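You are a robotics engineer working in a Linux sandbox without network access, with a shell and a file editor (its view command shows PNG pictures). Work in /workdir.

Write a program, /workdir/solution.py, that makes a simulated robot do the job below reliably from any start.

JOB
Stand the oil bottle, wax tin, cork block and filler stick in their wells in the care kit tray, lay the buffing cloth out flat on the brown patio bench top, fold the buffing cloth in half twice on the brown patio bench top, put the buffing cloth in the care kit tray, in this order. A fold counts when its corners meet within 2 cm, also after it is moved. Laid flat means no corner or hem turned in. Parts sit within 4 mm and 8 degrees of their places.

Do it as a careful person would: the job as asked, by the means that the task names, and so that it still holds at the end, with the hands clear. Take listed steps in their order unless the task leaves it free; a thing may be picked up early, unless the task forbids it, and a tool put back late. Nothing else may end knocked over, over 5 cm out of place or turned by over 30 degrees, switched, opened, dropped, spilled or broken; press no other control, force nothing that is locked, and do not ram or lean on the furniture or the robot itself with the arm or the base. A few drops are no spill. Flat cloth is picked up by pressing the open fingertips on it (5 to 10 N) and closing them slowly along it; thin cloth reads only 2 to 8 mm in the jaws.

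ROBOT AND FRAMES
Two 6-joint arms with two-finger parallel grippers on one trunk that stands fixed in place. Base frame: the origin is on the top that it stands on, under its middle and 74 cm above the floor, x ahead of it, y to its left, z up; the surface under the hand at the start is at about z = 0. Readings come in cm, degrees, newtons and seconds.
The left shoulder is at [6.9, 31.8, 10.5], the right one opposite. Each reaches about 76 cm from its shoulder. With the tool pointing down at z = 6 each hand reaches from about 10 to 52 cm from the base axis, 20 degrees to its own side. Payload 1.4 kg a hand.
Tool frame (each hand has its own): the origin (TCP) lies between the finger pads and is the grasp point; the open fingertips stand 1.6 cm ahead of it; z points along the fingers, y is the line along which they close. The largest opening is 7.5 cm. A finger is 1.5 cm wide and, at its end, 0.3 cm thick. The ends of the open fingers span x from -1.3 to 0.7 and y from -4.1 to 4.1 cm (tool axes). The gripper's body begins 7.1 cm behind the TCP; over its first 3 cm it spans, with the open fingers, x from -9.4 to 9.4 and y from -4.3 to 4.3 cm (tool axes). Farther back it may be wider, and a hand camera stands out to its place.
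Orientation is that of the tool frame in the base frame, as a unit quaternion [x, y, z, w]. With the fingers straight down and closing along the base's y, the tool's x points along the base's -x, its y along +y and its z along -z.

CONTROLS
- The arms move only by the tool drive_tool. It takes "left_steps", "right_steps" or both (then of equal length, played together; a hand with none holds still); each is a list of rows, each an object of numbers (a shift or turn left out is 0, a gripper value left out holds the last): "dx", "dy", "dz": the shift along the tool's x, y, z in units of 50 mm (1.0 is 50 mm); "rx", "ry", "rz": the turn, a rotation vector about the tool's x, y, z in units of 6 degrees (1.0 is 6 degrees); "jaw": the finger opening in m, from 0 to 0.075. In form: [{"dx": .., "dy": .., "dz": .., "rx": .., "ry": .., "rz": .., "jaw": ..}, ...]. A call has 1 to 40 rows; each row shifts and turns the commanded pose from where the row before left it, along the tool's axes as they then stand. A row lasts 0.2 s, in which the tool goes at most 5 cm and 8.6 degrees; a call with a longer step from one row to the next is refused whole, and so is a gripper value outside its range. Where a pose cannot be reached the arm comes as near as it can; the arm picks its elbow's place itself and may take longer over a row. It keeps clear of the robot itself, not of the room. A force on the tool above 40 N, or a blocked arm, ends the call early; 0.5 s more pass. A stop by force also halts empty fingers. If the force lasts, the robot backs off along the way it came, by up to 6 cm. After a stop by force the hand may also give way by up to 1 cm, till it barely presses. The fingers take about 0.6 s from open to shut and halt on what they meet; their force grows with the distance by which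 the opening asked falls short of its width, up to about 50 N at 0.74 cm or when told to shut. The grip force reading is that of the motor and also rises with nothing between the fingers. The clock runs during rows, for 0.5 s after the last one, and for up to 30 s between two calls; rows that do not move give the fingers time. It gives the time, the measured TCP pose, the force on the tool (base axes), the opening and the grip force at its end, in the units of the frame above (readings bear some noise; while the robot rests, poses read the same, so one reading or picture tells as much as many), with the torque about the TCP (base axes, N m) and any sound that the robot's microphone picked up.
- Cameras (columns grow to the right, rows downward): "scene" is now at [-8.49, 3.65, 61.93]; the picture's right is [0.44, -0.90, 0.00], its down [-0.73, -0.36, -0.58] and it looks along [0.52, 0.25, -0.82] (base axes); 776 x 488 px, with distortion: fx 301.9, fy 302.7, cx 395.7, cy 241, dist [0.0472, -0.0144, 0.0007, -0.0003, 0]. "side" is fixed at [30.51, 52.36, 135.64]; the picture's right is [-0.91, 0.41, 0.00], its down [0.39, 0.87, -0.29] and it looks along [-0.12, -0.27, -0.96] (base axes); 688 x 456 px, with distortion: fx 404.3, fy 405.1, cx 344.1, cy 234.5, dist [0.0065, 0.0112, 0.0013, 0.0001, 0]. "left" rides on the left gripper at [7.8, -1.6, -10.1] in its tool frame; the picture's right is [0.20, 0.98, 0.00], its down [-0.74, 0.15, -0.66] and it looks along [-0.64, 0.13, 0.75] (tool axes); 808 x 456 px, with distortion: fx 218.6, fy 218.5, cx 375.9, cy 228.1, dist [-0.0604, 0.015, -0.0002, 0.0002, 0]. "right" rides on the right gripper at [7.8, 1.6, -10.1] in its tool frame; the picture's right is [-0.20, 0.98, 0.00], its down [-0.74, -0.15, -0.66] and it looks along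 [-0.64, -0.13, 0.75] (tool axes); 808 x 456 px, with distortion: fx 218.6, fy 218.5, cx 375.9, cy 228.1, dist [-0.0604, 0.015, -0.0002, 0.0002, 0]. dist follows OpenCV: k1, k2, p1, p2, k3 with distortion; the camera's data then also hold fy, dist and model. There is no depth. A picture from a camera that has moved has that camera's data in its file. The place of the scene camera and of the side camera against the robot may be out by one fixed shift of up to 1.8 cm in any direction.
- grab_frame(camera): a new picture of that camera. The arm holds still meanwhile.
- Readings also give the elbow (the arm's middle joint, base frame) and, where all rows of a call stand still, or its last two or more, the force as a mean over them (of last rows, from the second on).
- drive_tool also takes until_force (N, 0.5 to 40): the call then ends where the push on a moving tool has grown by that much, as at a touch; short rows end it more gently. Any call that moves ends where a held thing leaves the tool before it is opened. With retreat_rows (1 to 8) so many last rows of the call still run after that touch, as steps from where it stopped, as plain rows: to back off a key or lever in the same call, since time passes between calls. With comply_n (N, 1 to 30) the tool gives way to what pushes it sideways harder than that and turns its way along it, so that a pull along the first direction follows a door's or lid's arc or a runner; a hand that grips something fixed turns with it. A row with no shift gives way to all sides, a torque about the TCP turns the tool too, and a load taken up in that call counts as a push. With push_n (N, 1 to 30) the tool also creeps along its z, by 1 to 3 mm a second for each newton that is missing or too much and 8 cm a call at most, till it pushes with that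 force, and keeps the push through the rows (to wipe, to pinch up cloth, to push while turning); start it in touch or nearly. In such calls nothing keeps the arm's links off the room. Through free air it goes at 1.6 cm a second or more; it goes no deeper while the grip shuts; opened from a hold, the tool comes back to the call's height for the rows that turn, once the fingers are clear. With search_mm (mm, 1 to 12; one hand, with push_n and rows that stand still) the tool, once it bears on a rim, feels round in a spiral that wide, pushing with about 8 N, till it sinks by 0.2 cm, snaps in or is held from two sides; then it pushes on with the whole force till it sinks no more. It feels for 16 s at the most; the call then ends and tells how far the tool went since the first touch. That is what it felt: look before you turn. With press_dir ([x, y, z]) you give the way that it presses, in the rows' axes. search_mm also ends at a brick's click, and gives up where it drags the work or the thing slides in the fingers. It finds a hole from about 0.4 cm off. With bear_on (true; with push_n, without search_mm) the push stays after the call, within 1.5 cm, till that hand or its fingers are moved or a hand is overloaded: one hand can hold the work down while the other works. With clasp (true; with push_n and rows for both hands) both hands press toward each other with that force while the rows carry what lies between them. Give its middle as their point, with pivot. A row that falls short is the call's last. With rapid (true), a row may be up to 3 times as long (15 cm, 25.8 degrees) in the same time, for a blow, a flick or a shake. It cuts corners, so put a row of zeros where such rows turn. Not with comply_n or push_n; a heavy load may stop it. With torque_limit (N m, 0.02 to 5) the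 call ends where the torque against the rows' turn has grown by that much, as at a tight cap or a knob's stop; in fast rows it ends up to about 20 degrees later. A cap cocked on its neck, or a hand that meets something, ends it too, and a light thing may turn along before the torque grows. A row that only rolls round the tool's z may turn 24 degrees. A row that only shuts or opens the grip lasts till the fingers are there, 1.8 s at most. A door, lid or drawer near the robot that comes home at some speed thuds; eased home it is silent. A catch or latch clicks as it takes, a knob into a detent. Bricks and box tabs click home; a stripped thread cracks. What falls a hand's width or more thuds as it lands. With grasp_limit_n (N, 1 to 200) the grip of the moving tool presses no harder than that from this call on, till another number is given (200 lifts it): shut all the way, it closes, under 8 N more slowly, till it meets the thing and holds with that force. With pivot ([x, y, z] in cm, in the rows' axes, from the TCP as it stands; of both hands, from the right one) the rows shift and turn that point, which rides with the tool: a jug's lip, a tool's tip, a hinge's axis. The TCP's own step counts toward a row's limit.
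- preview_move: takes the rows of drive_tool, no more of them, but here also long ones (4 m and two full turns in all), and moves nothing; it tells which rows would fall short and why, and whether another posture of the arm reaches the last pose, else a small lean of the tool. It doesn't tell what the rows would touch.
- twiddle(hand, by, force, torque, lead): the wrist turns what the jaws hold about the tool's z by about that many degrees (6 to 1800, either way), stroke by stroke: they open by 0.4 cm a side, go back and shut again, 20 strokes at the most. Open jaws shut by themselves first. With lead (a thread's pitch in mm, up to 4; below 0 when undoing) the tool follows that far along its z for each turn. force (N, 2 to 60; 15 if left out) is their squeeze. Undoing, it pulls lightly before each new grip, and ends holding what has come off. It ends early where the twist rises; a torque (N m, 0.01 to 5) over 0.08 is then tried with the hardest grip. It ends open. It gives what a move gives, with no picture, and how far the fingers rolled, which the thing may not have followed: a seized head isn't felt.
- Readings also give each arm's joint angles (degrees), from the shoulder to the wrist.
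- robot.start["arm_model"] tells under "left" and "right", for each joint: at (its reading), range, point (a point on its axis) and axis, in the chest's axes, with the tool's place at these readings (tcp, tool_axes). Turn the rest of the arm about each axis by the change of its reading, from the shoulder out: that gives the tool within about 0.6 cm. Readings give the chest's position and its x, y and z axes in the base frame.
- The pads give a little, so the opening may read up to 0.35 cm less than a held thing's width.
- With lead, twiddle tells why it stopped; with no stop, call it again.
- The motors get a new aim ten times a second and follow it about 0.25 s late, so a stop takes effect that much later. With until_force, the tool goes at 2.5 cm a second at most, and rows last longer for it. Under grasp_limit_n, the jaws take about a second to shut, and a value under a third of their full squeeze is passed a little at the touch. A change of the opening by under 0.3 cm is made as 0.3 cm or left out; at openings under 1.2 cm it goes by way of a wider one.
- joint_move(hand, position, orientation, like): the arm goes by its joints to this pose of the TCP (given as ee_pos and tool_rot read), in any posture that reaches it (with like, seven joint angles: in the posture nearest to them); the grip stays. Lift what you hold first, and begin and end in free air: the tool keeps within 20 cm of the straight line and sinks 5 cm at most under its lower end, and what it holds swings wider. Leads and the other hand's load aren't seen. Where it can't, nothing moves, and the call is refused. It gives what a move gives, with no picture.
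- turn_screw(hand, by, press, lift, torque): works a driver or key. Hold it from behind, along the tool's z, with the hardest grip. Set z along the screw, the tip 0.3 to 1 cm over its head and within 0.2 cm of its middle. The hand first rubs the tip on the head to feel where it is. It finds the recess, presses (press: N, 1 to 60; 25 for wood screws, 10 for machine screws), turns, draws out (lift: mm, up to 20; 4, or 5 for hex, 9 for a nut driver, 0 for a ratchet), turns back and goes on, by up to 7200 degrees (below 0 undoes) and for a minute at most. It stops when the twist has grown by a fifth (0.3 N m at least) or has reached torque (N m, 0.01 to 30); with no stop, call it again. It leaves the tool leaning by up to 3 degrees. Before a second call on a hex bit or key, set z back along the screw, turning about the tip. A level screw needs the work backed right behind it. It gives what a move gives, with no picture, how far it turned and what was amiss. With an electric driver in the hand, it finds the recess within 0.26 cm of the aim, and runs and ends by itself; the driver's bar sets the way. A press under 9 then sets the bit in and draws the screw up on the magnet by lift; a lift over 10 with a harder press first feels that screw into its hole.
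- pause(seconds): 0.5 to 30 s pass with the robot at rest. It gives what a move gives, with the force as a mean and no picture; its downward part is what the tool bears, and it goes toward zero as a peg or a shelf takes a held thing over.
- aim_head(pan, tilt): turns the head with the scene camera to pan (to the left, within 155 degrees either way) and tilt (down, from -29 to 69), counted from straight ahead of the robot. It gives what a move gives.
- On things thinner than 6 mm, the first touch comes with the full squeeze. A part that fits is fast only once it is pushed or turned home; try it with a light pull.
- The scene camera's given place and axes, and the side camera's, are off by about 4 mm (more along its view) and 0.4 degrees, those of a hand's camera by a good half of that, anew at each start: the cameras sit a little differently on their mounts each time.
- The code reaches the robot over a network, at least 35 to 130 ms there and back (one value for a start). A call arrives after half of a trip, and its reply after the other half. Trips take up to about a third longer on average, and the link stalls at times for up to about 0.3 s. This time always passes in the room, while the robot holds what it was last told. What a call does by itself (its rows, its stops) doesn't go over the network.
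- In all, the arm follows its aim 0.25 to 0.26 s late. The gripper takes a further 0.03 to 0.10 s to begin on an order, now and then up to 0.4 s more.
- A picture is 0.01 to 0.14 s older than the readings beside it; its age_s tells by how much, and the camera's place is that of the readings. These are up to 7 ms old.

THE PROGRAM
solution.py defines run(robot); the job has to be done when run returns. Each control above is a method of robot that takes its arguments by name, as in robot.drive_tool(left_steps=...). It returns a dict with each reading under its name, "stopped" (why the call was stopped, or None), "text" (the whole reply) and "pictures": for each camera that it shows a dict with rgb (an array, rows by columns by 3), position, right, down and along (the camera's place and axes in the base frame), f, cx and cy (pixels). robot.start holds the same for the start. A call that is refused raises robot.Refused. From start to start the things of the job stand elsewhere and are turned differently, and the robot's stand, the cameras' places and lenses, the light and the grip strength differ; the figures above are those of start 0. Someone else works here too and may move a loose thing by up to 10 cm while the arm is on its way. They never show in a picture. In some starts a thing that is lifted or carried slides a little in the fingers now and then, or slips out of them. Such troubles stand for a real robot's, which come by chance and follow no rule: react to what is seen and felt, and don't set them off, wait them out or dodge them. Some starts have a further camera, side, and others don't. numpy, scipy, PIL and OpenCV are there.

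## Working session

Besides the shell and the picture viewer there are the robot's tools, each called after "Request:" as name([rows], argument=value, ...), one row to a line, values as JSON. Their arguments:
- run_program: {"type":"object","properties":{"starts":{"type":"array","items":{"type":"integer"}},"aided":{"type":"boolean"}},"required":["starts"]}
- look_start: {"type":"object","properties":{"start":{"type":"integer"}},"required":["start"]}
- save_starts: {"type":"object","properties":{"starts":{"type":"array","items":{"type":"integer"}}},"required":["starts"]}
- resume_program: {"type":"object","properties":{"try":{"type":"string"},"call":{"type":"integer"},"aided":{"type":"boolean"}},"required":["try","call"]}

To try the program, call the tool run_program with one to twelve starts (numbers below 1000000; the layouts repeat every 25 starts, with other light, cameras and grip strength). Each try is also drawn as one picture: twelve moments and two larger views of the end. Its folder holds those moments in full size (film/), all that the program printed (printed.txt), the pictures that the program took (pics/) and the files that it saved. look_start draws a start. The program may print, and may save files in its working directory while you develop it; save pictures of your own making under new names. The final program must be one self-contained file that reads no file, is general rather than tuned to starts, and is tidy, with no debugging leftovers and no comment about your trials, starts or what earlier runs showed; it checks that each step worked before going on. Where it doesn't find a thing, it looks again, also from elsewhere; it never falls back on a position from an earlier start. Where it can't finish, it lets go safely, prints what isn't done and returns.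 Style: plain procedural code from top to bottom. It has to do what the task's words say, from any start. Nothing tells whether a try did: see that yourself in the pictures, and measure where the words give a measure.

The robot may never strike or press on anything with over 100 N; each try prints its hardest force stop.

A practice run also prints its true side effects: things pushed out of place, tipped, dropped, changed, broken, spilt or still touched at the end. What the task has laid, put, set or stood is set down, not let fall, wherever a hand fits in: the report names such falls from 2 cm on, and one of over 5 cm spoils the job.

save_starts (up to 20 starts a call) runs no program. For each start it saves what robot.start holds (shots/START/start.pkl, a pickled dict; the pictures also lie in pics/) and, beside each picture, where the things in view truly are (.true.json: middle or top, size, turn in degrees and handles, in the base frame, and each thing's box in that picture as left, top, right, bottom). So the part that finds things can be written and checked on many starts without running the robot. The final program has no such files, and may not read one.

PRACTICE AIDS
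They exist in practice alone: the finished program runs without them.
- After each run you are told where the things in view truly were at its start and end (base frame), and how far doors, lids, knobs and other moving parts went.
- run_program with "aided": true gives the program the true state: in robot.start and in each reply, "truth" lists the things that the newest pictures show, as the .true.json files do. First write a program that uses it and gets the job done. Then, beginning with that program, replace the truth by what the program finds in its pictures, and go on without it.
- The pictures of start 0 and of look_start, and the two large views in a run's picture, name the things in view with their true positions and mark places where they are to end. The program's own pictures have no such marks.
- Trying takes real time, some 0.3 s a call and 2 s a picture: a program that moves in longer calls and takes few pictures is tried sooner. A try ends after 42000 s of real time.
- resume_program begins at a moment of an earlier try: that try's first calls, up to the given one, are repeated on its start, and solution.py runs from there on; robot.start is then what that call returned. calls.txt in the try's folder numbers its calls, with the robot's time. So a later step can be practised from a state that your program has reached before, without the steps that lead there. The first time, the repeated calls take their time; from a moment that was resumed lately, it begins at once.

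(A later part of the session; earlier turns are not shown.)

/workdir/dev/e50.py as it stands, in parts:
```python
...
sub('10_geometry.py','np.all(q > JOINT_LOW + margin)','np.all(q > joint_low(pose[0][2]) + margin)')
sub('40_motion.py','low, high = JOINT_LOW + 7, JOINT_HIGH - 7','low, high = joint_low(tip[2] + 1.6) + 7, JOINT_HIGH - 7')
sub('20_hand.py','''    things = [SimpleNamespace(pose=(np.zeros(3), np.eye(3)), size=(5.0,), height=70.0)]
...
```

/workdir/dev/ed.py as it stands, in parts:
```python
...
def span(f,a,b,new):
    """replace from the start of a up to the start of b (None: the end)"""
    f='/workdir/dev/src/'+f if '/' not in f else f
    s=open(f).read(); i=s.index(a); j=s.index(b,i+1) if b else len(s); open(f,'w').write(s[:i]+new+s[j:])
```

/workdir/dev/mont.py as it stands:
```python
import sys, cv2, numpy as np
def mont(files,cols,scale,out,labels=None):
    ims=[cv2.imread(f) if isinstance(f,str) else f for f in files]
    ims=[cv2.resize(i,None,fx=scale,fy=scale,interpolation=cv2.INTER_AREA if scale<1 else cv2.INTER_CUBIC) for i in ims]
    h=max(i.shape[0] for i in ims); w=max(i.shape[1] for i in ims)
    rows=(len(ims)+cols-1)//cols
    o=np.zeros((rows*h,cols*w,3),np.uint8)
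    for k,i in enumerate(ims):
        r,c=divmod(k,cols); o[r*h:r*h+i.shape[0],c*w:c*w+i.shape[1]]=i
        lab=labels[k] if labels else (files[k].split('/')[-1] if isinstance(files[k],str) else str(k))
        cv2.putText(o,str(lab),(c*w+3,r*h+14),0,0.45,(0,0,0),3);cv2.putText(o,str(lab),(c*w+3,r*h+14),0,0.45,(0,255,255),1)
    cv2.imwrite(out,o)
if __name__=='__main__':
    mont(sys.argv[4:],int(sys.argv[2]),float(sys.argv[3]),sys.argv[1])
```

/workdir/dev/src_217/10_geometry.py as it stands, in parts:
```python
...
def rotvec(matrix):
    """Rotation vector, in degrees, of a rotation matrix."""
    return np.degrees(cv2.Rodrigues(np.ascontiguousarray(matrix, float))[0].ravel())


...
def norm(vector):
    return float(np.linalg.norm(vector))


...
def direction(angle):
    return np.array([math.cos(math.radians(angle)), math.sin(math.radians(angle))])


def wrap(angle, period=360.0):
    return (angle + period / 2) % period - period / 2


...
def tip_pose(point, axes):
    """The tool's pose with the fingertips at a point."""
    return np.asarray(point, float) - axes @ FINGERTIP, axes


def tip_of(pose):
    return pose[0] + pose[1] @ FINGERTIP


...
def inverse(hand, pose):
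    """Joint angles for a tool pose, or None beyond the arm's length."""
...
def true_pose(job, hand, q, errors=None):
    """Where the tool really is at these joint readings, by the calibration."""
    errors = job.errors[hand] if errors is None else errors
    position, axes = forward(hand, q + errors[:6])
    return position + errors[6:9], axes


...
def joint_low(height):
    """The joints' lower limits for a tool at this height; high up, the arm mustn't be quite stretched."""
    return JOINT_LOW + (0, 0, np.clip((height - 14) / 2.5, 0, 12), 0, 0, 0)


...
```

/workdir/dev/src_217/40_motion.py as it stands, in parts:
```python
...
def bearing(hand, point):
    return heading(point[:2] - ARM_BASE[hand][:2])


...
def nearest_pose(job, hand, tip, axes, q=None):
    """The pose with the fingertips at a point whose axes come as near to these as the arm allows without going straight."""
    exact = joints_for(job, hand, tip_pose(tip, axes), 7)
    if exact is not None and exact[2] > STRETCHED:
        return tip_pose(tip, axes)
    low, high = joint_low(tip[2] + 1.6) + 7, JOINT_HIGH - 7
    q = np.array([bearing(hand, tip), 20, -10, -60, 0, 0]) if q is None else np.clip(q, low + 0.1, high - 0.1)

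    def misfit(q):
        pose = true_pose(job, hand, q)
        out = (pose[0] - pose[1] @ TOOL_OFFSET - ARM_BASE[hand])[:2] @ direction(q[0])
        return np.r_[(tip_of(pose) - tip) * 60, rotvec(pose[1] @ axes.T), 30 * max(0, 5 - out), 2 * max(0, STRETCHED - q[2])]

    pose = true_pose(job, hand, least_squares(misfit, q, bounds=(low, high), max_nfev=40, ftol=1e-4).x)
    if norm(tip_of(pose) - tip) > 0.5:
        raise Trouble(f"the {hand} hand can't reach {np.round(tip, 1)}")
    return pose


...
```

```bash
cd /workdir/dev; grep -h "^#\|  arch\|  excess\|  overh" ../runs/217_start217/log.txt ../runs/217_start214/log.txt ../runs/217_start215/log.txt ../runs/217_start218/log.txt | cut -c1-220; grep -h "^# shut" ../runs/21[3-7]*/log.txt | sed 's/.* w //' | awk '{print $2}' | sort | uniq -c
```

```text
  arch [ 0.76 -0.32  0.09] 0.7
# open   B [ 58.5 -29.5   0.1] rel [0.1 0.  0.6] [-33.4   1.3   0.4] [-33.3   1.1   0. ] MAX 33.5 | held-tip [-6.   0.8 -1.9] [-5.9  0.6 -2.3] z 2.4 w [4.69, 4.48] 
# in     B [ 58.5 -29.5   0.1] rel [0.1 0.  0.6] [-33.1   1.6   0.2] [-33.    1.4   0. ] MAX 33.2 | held-tip [-6.4 -1.3 -2.1] [-6.3 -1.5 -2.3] z 2.4 w [4.39, 4.48] 
  excess 4.84
# deep   B [ 57.3 -30.1   0.1] rel [0.1 0.  0.6] [-35.1   5.5   0.1] [-34.9   5.2   0. ] MAX 35.6 | held-tip [-4.9 -0.2 -2.3] [-4.7 -0.5 -2.4] z 2.5 w [4.67, 4.52] 
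  overhang 3.77
# shut   B [ 57.1 -30.2   0.1] rel [-0.1 -0.1  0.6] [-35.1   5.9   1.1] [-34.6   5.1   0. ] MAX 35.6 | held-tip [-4.3 -0.4 -0.6] [-3.8 -1.2 -1.7] z 1.8 w [4.65, 0.17] 
# lshut  B [ 56.8 -29.6   0.1] rel [-0.2 -0.1  0.6] [-34.9   5.7   2.3] [-34.9   5.    0. ] MAX 35.4 | held-tip [-4.3 -0.1  0.7] [-4.3 -0.8 -1.6] z 1.7 w [0.19, 0.17] 
# arc    B [ 54.5 -30.    0.1] rel [-0.2 -0.1  0.6] [-16.5   6.7  15.4] [-29.7  15.    0. ] MAX 33.3 | held-tip [1.5 0.8 4.3] [-11.7   9.1 -11.1] z 11.2 w [0.19, 0.17] 
# arc    B [ 54.5 -30.    0.1] rel [-0.2 -0.1  0.6] [-2.8  4.6  8.8] [-18.4  18.8   0.1] MAX 26.3 | held-tip [4.1 0.3 2.5] [-11.5  14.5  -6.2] z 6.4 w [0.19, 0.17] 
# arc    B [ 54.5 -30.    0.1] rel [-0.2 -0.1  0.6] [0.9 4.6 3.7] [-16.9  18.8   0. ] MAX 25.3 | held-tip [4.3 0.6 1.9] [-13.5  14.8  -1.8] z 1.9 w [0.19, 0.17] 
# swept  B [ 54.2 -30.5   0.1] rel [-0.2 -0.1  0.5] [1.1 3.5 3.5] [-13.2  21.    0.1] MAX 24.8 | held-tip [ 4.2 -1.   1.7] [-10.1  16.5  -1.7] z 1.9 w [1.6, 0.17] 
# end    B [ 54.2 -30.5   0.1] rel [-0.2 -0.1  0.6] [1.3 1.6 1. ] [-13.2  21.    0.1] MAX 24.8 | held-tip [ 4.8  3.1 -5.9] [-9.7 22.5 -6.8] z 7.0 w [1.6, 1.37] 
  arch [ 0.19 -0.57  0.05] 0.68
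# open   B [ 58.4 -29.5   0.1] rel [-0.6  1.   0.4] [-33.2   1.4   0.1] [-33.1   1.2   0. ] MAX 33.2 | held-tip [-6.2  0.9 -2.2] [-6.1  0.7 -2.3] z 2.4 w [4.52, 4.48] 
# in     B [ 58.  -29.9   0.1] rel [-0.7  1.   0.4] [-32.8   1.8   0.1] [-32.6   1.6   0. ] MAX 32.8 | held-tip [-6.  -2.1 -2.2] [-5.8 -2.3 -2.3] z 2.4 w [4.52, 4.46] 
  excess 4.31
# deep   B [ 57.7 -30.    0.1] rel [-0.6  1.   0.4] [-34.4   2.9   0.1] [-34.1   2.7   0. ] MAX 34.5 | held-tip [-4.7 -2.2 -2.2] [-4.4 -2.4 -2.3] z 2.4 w [4.5, 4.46] 
  overhang 3.06
# shut   B [ 57.7 -30.    0.1] rel [-0.6  1.   0.4] [-34.9   4.1   2.6] [-35.1   3.5   0.9] MAX 35.3 | held-tip [-3.7 -1.3  1.6] [-3.9 -1.9 -0.1] z 1.1 w [4.48, 0.24] 
# lshut  B [ 57.2 -29.4   0.1] rel [-0.7  1.   0.4] [-34.6   3.7   2.1] [-34.8   3.6   1.5] MAX 35.0 | held-tip [-3.8 -1.2  1.2] [-4.  -1.3  0.6] z 1.0 w [0.28, 0.24] 
# arc    B [ 53.8 -30.3   0.1] rel [-0.7  0.9  0.4] [-16.9   5.1  15.3] [-20.2   4.7  12.5] MAX 24.2 | held-tip [ 0.2 -0.8  4.7] [-3.1 -1.2  1.9] z 10.7 w [0.26, 0.24] 
# arc    B [ 53.8 -30.3   0.1] rel [-0.7  0.9  0.4] [-3.3  2.8  8.8] [-6.2  4.2 10.9] MAX 13.2 | held-tip [ 3.5 -0.8  2.6] [0.6 0.6 4.7] z 6.3 w [0.26, 0.24] 
# arc    B [ 54.4 -30.2   0.1] rel [-0.6  1.   0.4] [0.7 2.1 3.4] [-1.5  3.8  5.6] MAX 6.9 | held-tip [ 3.6 -0.8  2.3] [1.4 0.9 4.5] z 1.2 w [0.26, 0.24] 
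# swept  B [ 54.2 -30.8   0.1] rel [-0.5  1.   0.4] [0.5 3.3 4.3] [0.9 3.9 4.5] MAX 6.0 | held-tip [ 3.1 -0.2  3.2] [3.5 0.4 3.4] z 1.2 w [1.56, 0.24] 
# end    B [ 54.3 -30.9   0.1] rel [-0.3  0.6  0.3] [1.2 0.6 1.8] [1.6 1.2 2. ] MAX 2.8 | held-tip [ 3.8  3.  -4.8] [ 4.2  3.6 -4.6] z 6.7 w [1.56, 1.44] 
  arch [0.21 0.28 0.32] 0.39
# open   B [ 58.8 -29.9   0.1] rel [-0.7  0.2  0.7] [-33.6   2.3   0.1] [-32.8   1.6   0. ] MAX 33.7 | held-tip [-6.2  1.6 -2.4] [-5.4  0.9 -2.5] z 2.6 w [4.49, 4.42] 
# in     B [ 58.8 -29.9   0.1] rel [-0.7  0.2  0.7] [-33.5   2.3   0.1] [-32.4   1.5   0. ] MAX 33.6 | held-tip [-6.1 -2.5 -2.4] [-5.  -3.3 -2.5] z 2.6 w [4.49, 4.45] 
  excess 3.74
# deep   B [ 58.1 -30.3   0.1] rel [-0.7  0.2  0.7] [-35.3   4.7   1.3] [-34.4   3.9   0.6] MAX 35.6 | held-tip [-5.5 -1.8 -1.3] [-4.6 -2.6 -2. ] z 2.7 w [4.45, 4.45] 
  overhang 3.14
# shut   B [ 57.7 -30.5   0.1] rel [-0.7  0.2  0.7] [-35.    5.9   2.3] [-33.6   4.6   0.6] MAX 35.6 | held-tip [-4.6 -1.2  0.8] [-3.2 -2.5 -0.9] z 1.6 w [4.45, 0.24] 
# lshut  B [ 57.1 -29.9   0.1] rel [-0.7  0.2  0.7] [-34.4   5.3   2.4] [-33.4   4.4   1.2] MAX 34.9 | held-tip [-4.5 -1.3  1. ] [-3.5 -2.2 -0.2] z 1.5 w [0.27, 0.24] 
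# arc    B [ 54.5 -30.5   0.1] rel [-0.7  0.3  0.7] [-17.4   5.9  15.1] [-19.1   5.4  14. ] MAX 24.3 | held-tip [-0.3 -0.8  4.2] [-2.  -1.3  3.1] z 11.0 w [0.24, 0.24] 
# arc    B [ 54.5 -30.5   0.1] rel [-0.7  0.2  0.7] [-3.9  3.5  7.1] [-6.1  4.6  9.5] MAX 12.2 | held-tip [ 2.5 -1.5  0.8] [ 0.3 -0.4  3.2] z 6.4 w [0.24, 0.24] 
# arc    B [ 54.6 -30.7   0.1] rel [-0.7  0.2  0.8] [-0.1  3.8  3.1] [-1.8  4.2  4.5] MAX 6.4 | held-tip [ 2.6 -0.6  1.5] [ 0.9 -0.2  2.9] z 1.7 w [0.24, 0.24] 
# swept  B [ 54.6 -30.7   0.1] rel [-0.7  0.2  0.8] [-0.1  4.   3.1] [-1.3  4.1  4.1] MAX 5.9 | held-tip [ 2.6 -0.5  1.5] [ 1.4 -0.4  2.5] z 1.7 w [1.56, 0.24] 
# end    B [ 54.5 -30.8   0.1] rel [-0.6  0.2  0.4] [0.2 1.9 0.6] [-0.2  2.5  0.7] MAX 2.6 | held-tip [ 3.5  2.9 -6.5] [ 3.1  3.5 -6.4] z 7.2 w [1.56, 1.43] 
  arch [ 0.06 -0.13  0.29] 0.6
# open   B [ 58.1 -29.9   0.1] rel [-0.8  0.3  0.2] [-33.8   3.5   0.1] [-33.3   2.5   0. ] MAX 34.0 | held-tip [-7.   2.3 -2.4] [-6.5  1.3 -2.5] z 2.6 w [4.42, 4.52] 
# in     B [ 58.  -30.    0.1] rel [-0.8  0.3  0.2] [-33.8   3.5   0.2] [-33.2   2.5   0. ] MAX 34.0 | held-tip [-6.9 -1.6 -2.3] [-6.3 -2.6 -2.5] z 2.6 w [4.39, 4.52] 
  excess 4.34
# deep   B [ 57.9 -30.    0.1] rel [-0.7  0.3  0.2] [-35.2   4.1   0. ] [-34.5   3.1   0. ] MAX 35.4 | held-tip [-5.1 -2.2 -2.6] [-4.4 -3.2 -2.6] z 2.7 w [4.69, 4.52] 
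  overhang 2.96
# shut   B [ 57.9 -30.    0.1] rel [-0.7  0.3  0.2] [-35.5   4.5   1.3] [-35.1   3.8   1.3] MAX 35.8 | held-tip [-4.2 -2.2 -0.2] [-3.8 -2.9 -0.2] z 1.6 w [4.69, 0.24] 
# lshut  B [ 57.4 -29.6   0.1] rel [-0.8  0.3  0.2] [-35.1   4.3   1.6] [-34.7   3.6   1.6] MAX 35.4 | held-tip [-4.1 -2.   0.1] [-3.7 -2.7  0.1] z 1.6 w [0.24, 0.24] 
# arc    B [ 54.3 -30.7   0.1] rel [-0.8  0.2  0.2] [-18.8   5.8  14.5] [-19.1   5.3  14.5] MAX 24.6 | held-tip [-1.4 -1.2  3.9] [-1.7 -1.7  3.9] z 10.7 w [0.24, 0.24] 
# arc    B [ 54.3 -30.7   0.1] rel [-0.8  0.2  0.2] [-4.5  3.8  9.1] [-4.9  3.7  9.8] MAX 11.6 | held-tip [ 1.6 -0.7  2.8] [ 1.2 -0.8  3.5] z 6.4 w [0.2, 0.24] 
# arc    B [ 54.3 -30.7   0.1] rel [-0.8  0.2  0.2] [-0.6  3.2  4. ] [-0.9  3.2  4.8] MAX 5.8 | held-tip [ 1.9 -0.7  2.3] [ 1.6 -0.7  3.1] z 1.8 w [0.2, 0.24] 
# swept  B [ 54.3 -30.7   0.1] rel [-0.8  0.2  0.2] [-0.5  3.3  3.8] [-0.7  3.2  4.6] MAX 5.6 | held-tip [ 2.  -0.7  2.2] [ 1.8 -0.8  3. ] z 1.7 w [1.63, 0.24] 
# end    B [ 54.3 -30.8   0.1] rel [-0.6  0.2  0.2] [0.  1.5 1.2] [-0.2  1.2  1.3] MAX 1.9 | held-tip [ 3.   3.  -5.8] [ 2.8  2.7 -5.7] z 7.1 w [1.63, 1.46] 
  arch [-0.54 -0.89  0.1 ] 0.68
# open   B [ 57.8 -29.    0.1] rel [0.  0.3 0.2] [-32.7   1.2   0.8] [-33.1   1.2   0.7] MAX 33.1 | held-tip [-5.5  1.2 -1.5] [-5.9  1.2 -1.6] z 2.4 w [4.49, 4.43] 
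# in     B [ 57.8 -29.    0.1] rel [0.  0.3 0.2] [-32.7   1.2   0.9] [-33.1   1.3   0.7] MAX 33.1 | held-tip [-4.4 -1.8 -1.4] [-4.8 -1.7 -1.6] z 2.4 w [4.49, 4.45] 
  excess 3.05
# deep   B [ 57.8 -29.    0.1] rel [0.  0.3 0.2] [-34.4   1.5   0.4] [-34.7   1.5   0. ] MAX 34.7 | held-tip [-4.1 -2.4 -2. ] [-4.4 -2.4 -2.4] z 2.5 w [4.47, 4.45] 
  overhang 2.93
# shut   B [ 57.8 -29.    0.1] rel [-0.1  0.3  0.2] [-34.6   2.3   2.9] [-34.6   2.    1.6] MAX 34.8 | held-tip [-3.3 -2.   1.3] [-3.3 -2.3  0. ] z 1.7 w [4.45, 0.25] 
# lshut  B [ 57.  -28.5   0.1] rel [0.  0.2 0.2] [-33.8   1.9   2.9] [-34.2   1.8   2. ] MAX 34.3 | held-tip [-3.1 -2.   1.5] [-3.5 -2.1  0.6] z 1.5 w [0.27, 0.25] 
# arc    B [ 54.5 -29.6   0.1] rel [0.  0.2 0.2] [-18.    3.6  15. ] [-19.1   4.1  15.2] MAX 24.8 | held-tip [-0.4 -1.3  4. ] [-1.5 -0.8  4.2] z 11.1 w [0.25, 0.23] 
# arc    B [ 54.5 -29.6   0.1] rel [0.  0.2 0.2] [-4.3  2.8 10.1] [-4.3  3.5 10.6] MAX 12.0 | held-tip [ 1.6 -0.5  3.8] [1.6 0.2 4.3] z 6.4 w [0.25, 0.23] 
# arc    B [ 54.4 -29.6   0.1] rel [0.  0.2 0.2] [-0.7  2.5  5. ] [-0.7  3.4  5.5] MAX 6.5 | held-tip [ 2.1 -0.6  3.5] [2.1 0.3 4. ] z 1.6 w [0.25, 0.23] 
# swept  B [ 54.2 -30.    0.1] rel [0.  0.2 0.2] [-0.6  3.1  5.1] [-0.3  3.8  5.4] MAX 6.6 | held-tip [ 1.9 -0.4  3.6] [2.2 0.3 3.9] z 1.6 w [1.55, 0.23] 
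# end    B [ 54.3 -30.    0.1] rel [0.  0.1 0.2] [ 0.5 -0.3  1.2] [1.1 0.3 1.3] MAX 1.7 | held-tip [ 3.4  2.2 -5.4] [ 4.   2.8 -5.3] z 6.7 w [1.55, 1.45] 
      1 0.17]
     13 0.24]
      8 0.25]
      2 0.26]
      1 0.27]
      1 0.28]
      1 0.2]
```

```bash
cd /workdir/dev; python3 show.py 217_start214,217_start215 shut,lshut,arc,swept,end,stag 7 0.72; grep -h -A1 "  stagger" ../runs/217_start21[45]/log.txt; grep -B1 -A3 "^@.* fold call 405" ../runs/217_start212/log.txt | cut -c1-200
```

```text
  stagger -1 [1. 0.]
  true [0.5 0.3 0.2] [ 0.5 -1.2  1.6] [ 1.1 -1.5  1.8] dy 1.8 dx 1.1 MAX 2.6
  stagger 1 [0.  0.6]
  true [0.5 0.3 0.2] [ 0.5 -1.2  1.6] [ 1.1 -1.5  1.8] dy 1.8 dx 1.1 MAX 2.6
--
  stagger 1 [0.  0.6]
  true [0.4 0.1 0.2] [ 0.1 -1.   1.3] [ 0.7 -1.   1.5] dy 1.1 dx 0.7 MAX 1.9
--
  stagger -1 [2.4 1.2]
  true [0.  0.6 0.2] [1.3 0.1 0.5] [1.6 0.9 0.6] dy 0.9 dx 1.6 MAX 1.9
  stagger 1 [0.  1.2]
  true [0.  0.6 0.2] [1.3 0.1 0.5] [1.6 0.9 0.6] dy 0.9 dx 1.6 MAX 1.9
--
  stagger -1 [1.5 0.9]
  true [0.  0.7 0.2] [1.2 0.1 0.6] [0.9 0.4 0.8] dy 0.7 dx 1.2 MAX 1.4
  stagger 1 [0.4 0.3]
  true [0.  0.7 0.2] [1.2 0.1 0.6] [0.9 0.4 0.8] dy 0.7 dx 1.2 MAX 1.4
--
  stagger 1 [1.1 4.3]
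  true [0.1 0.3 0.2] [0.6 0.8 1. ] [ 0.4 -0.2  1. ] dy 1.0 dx 0.6 MAX 1.4
  press {'left': 5.0, 'right': 5.0} (array([-0.2,  0.2, -0.1]), [4.3, -6.2, 12.3]) (array([-0.5, -0. , -0.1]), [0.3, 0.6, 6.0])
@14 fold call 405 t 867 open 0.51 cover 0.51 sides [32.7 17.9 37.7 18.5] gaps [0.1 0.4 0.4 3.1] pairs [ 0.2  0.4 35.4 35.4 35.6 35.6] w [0.0, 0.0]
   C [[58.4, -28.7, -0.4], [22.9, -25.8, 0.1], [22.9, -25.7, 0.3], [58.2, -28.6, -0.1]]
TROUBLE the fold has come out askew
@15 flat call 410 t 877 open 0.51 cover 0.51
```

View /workdir/dev/m1.png

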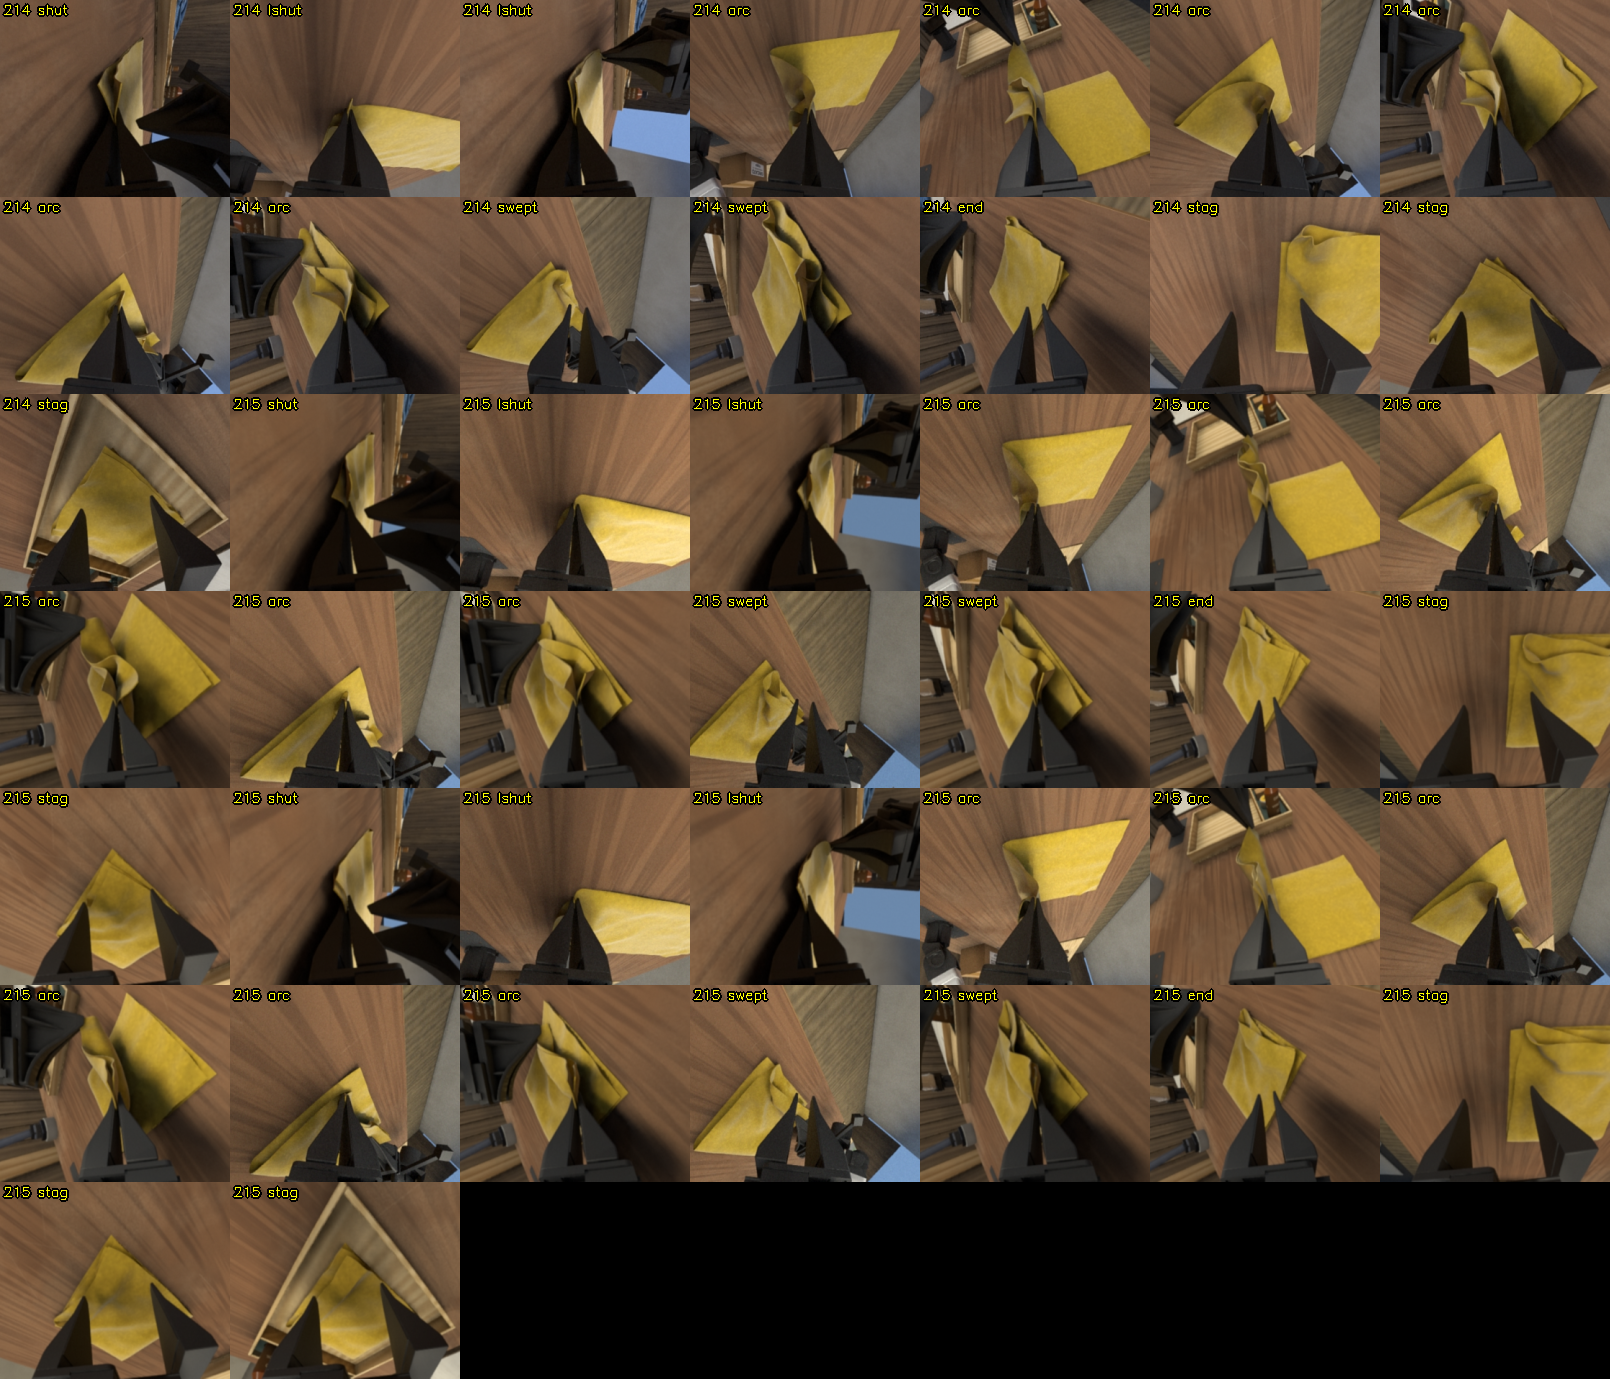

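```bash
cd /workdir/dev; grep -v "^known\|^tray" ../runs/217_start210/log.txt | sed -n 12,150p | cut -c1-170 | awk '!/^down/ || c++%4==0' | head -90
```

```text
down [-0.03 -0.16  0.51]
down [-0.03 -0.16  0.51]
DONE oil bottle 115.5 64
plan wax tin [24. -6.  0.] right 6.9 32 12 5.4 [57.16 -1.92 -0.03] [-0. -0.  1.]
hover 0.65 [ 0.05 -0.71  0.04]
held [0.69 1.1  1.06 0.91 1.01] [ 0.07 -0.41 -0.32] [ 0.36  0.64 -0.2 ]
held [1.15 1.13 1.04 1.03 1.06] [ 0.02 -0.   -0.04] [ 0.02 -0.12 -0.  ]
spot wax tin False 1.34
plan wax tin [45.73 14.34  0.6 ] left 7.0 0 300 5.4 [24.8  -4.85 -0.  ] [-0.  0.  1.]
hover 0.76 [-0.23 -0.59 -0.45]
held [1.26 1.18 1.13 1.07 1.13] [-0.05  0.09 -0.01] [ 0.11  0.11 -0.06]
held [0.75 0.98 0.9  0.87 0.9 ] [0.05 0.03 0.36] [-0.18 -2.11 -0.01]
off [ 0.48 -0.42  5.1 ] [  0.72  -1.53 108.19]
off [-0.07  0.34  2.24] [  0.49   1.06 107.4 ]
off [-0.03  0.    2.3 ] [  0.57  -0.06 107.9 ]
down [0.07 0.11 1.41]
down [ 0.39 -0.43  1.39]
held [1.08 1.   0.96 0.9  0.95] [-0.03  0.    0.05] [ 0.03 -0.02  0.  ]
off [ 0.61 -0.72  5.76] [ -1.04  -1.68 108.51]
off [-0.23  0.25  2.8 ] [ -0.66   1.01 107.65]
off [ 0.35 -0.48  3.21] [ -0.28  -0.97 108.3 ]
off [-0.22  0.35  1.72] [ -0.34   0.85 107.04]
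down [ 0.13 -0.01  1.26]
down [ 0.55 -0.52  1.08]
held [0.95 0.92 0.88 0.81 0.86] [ 0.03  0.   -0.02] [-0.    0.46 -0.01]
off [ 0.75 -0.76  5.68] [ -0.96  -1.3  108.46]
off [-0.37  0.1   2.77] [  0.05   1.17 107.77]
off [0.14 0.17 2.91] [ -0.46  -0.38 108.18]
off [ 0.05 -0.06  2.7 ] [ -0.32  -0.2  107.94]
down [ 0.26 -0.09  1.51]
held [0.96 0.94 0.87 0.82 0.88] [ 0.02 -0.    0.02] [ 0.06  0.54 -0.  ]
off [ 0.61 -0.66  5.36] [ -0.44  -1.09 108.09]
off [-0.2   0.05  2.56] [  0.3    0.93 107.72]
off [-0.01  0.18  2.45] [  0.26  -0.05 107.9 ]
off [0.07 0.15 2.37] [  0.02   0.18 108.37]
down [-0.18  0.09  1.27]
down [ 0.18 -0.31  1.34]
TROUBLE the wax tin doesn't go into its well
spot wax tin False 1.23
plan wax tin [45.72 14.33  0.6 ] left 8.5 0 300 5.4 [23.95 -6.54  0.  ] [-0.  0.  1.]
hover 0.87 [-0.22 -0.5  -0.45]
held [1.12 1.06 1.02 0.94 1.01] [-0.04  0.09 -0.05] [ 0.07 -0.03 -0.06]
held [0.93 0.89 0.86 0.77 0.84] [0.04 0.03 0.02] [-0.02 -0.04 -0.02]
off [ 0.42 -0.44  4.82] [  1.26  -1.68 108.18]
off [0.04 0.06 2.72] [ -0.06   1.59 107.62]
off [0.09 0.11 2.2 ] [  0.13  -0.   107.77]
down [0.1  0.06 1.38]
down [ 0.53 -0.5   1.44]
held [0.98 0.92 0.85 0.8  0.83] [0.01 0.02 0.  ] [-0.04  0.11 -0.01]
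off [ 0.46 -0.61  5.4 ] [ -0.41  -1.18 108.18]
off [-0.16  0.35  2.7 ] [ -0.74   1.28 107.49]
off [ 0.23 -0.27  3.17] [ -0.78  -0.69 107.97]
off [-0.15  0.12  2.36] [ -0.36   0.05 107.16]
down [ 0.4  -0.01  1.44]
down [ 0.22 -0.46  1.37]
held [0.98 0.92 0.88 0.79 0.85] [ 0.   -0.   -0.01] [-0.05  0.1   0.  ]
off [ 0.54 -0.65  5.31] [  0.05  -1.01 108.03]
off [-0.12  0.13  2.76] [ -0.2    1.19 107.47]
off [0.15 0.08 2.63] [ -0.09  -0.3  107.89]
off [ 0.11 -0.1   2.47] [ -0.31  -0.06 107.62]
down [ 0.3  -0.09  1.39]
held [0.95 0.87 0.83 0.76 0.85] [-0.02  0.    0.03] [-0.02 -0.21  0.  ]
off [ 0.51 -0.59  5.31] [ -0.08  -0.89 108.29]
off [-0.14  0.27  2.52] [ -0.31   0.86 107.51]
off [ 0.3  -0.27  3.26] [ -0.72  -0.1  107.79]
off [-0.11  0.24  2.08] [ -0.33   0.65 107.31]
down [-0.09  0.    1.17]
down [ 0.14 -0.35  1.31]
TROUBLE the wax tin doesn't go into its well
spot wax tin False 1.24
plan wax tin [45.71 14.3   0.6 ] left 8.7 -8 348 5.4 [23.86 -6.02 -0.  ] [-0.  0.  1.]
hover 0.85 [-0.01  0.07 -0.46]
held [1.04 0.98 0.94 0.86 0.92] [0.12 0.14 0.02] [ 0.02 -0.13 -0.12]
held [0.92 0.87 0.96 0.73 0.9 ] [ 0.15 -0.01 -0.18] [0.08 0.53 0.01]
off [ 0.87 -0.76  5.44] [-0.98 -0.62 72.12]
off [-0.28 -0.3   2.67] [ 1.    1.06 71.72]
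off [-0.13 -0.13  2.15] [ 0.62  0.4  71.91]
off [-0.07 -0.09  2.06] [ 0.23  0.4  71.75]
down [-0.02  0.14  0.46]
down [-0.02  0.14  0.46]
DONE wax tin 532.0 307
plan cork block [27. -6.  0.] left 8.0 28 270 5.6 [56.76 15.98 -0.06] [-0.  0.  1.]
hover 0.7 [-0.21 -0.12 -0.06]
held [1.02 1.08 1.08 0.98 1.04] [-0.2   0.06  0.05] [-0.08  0.82  0.06]
held [0.8  0.99 0.95 1.   1.02] [-0.05  0.04  0.43] [ 0.01  0.97 -0.17]
spot cork block False 1.54
plan cork block [45.77 21.48  0.6 ] left 4.1 0 180 3.6 [27.9  -5.23 -0.01] [-0. -0.  1.]
```

```bash
cd /workdir/dev; cat ed.py; python3 - <<'E'
from ed import *
span('40_motion.py','    low, high = joint_low(tip[2] + 1.6)','    if norm(tip_of(pose) - tip) > 0.5:','''    low, high, unbounded = joint_low(tip[2] + 1.6) + 7, JOINT_HIGH - 7, inverse(hand, tip_pose(tip, axes))
    q = np.array([bearing(hand, tip), 20, -10, -60, 0, 0]) if q is None else q

    def misfit(q):
        pose = true_pose(job, hand, q)
        out = (pose[0] - pose[1] @ TOOL_OFFSET - ARM_BASE[hand])[:2] @ direction(q[0])
        return np.r_[(tip_of(pose) - tip) * 60, rotvec(pose[1] @ axes.T), 30 * max(0, 5 - out), 2 * max(0, STRETCHED - q[2])]

    fits = [least_squares(misfit, np.clip(guess, low + 0.1, high - 0.1), bounds=(low, high), max_nfev=40, ftol=1e-4)
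            for guess in ([q] if unbounded is None else [q, q + wrap(unbounded - q)])]
    pose = true_pose(job, hand, min(fits, key=lambda fit: fit.cost + norm(fit.x - q)).x)
''')
E
sed -n '/^def nearest_pose/,/^def easy_pose/p' src/40_motion.py
```

```text
"""edit helpers"""
def sub(f,a,b):
    f='/workdir/dev/src/'+f if '/' not in f else f
    s=open(f).read(); assert s.count(a)>=1,(f,a); open(f,'w').write(s.replace(a,b))
def span(f,a,b,new):
    """replace from the start of a up to the start of b (None: the end)"""
    f='/workdir/dev/src/'+f if '/' not in f else f
    s=open(f).read(); i=s.index(a); j=s.index(b,i+1) if b else len(s); open(f,'w').write(s[:i]+new+s[j:])
def nearest_pose(job, hand, tip, axes, q=None):
    """The pose with the fingertips at a point whose axes come as near to these as the arm allows without going straight."""
    exact = joints_for(job, hand, tip_pose(tip, axes), 7)
    if exact is not None and exact[2] > STRETCHED:
        return tip_pose(tip, axes)
    low, high, unbounded = joint_low(tip[2] + 1.6) + 7, JOINT_HIGH - 7, inverse(hand, tip_pose(tip, axes))
    q = np.array([bearing(hand, tip), 20, -10, -60, 0, 0]) if q is None else q

    def misfit(q):
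        pose = true_pose(job, hand, q)
        out = (pose[0] - pose[1] @ TOOL_OFFSET - ARM_BASE[hand])[:2] @ direction(q[0])
        return np.r_[(tip_of(pose) - tip) * 60, rotvec(pose[1] @ axes.T), 30 * max(0, 5 - out), 2 * max(0, STRETCHED - q[2])]

    fits = [least_squares(misfit, np.clip(guess, low + 0.1, high - 0.1), bounds=(low, high), max_nfev=40, ftol=1e-4)
            for guess in ([q] if unbounded is None else [q, q + wrap(unbounded - q)])]
    pose = true_pose(job, hand, min(fits, key=lambda fit: fit.cost + norm(fit.x - q)).x)
    if norm(tip_of(pose) - tip) > 0.5:
        raise Trouble(f"the {hand} hand can't reach {np.round(tip, 1)}")
    return pose


def easy_pose(job, hand, point, roll=0.0, pitch=0.0):
```

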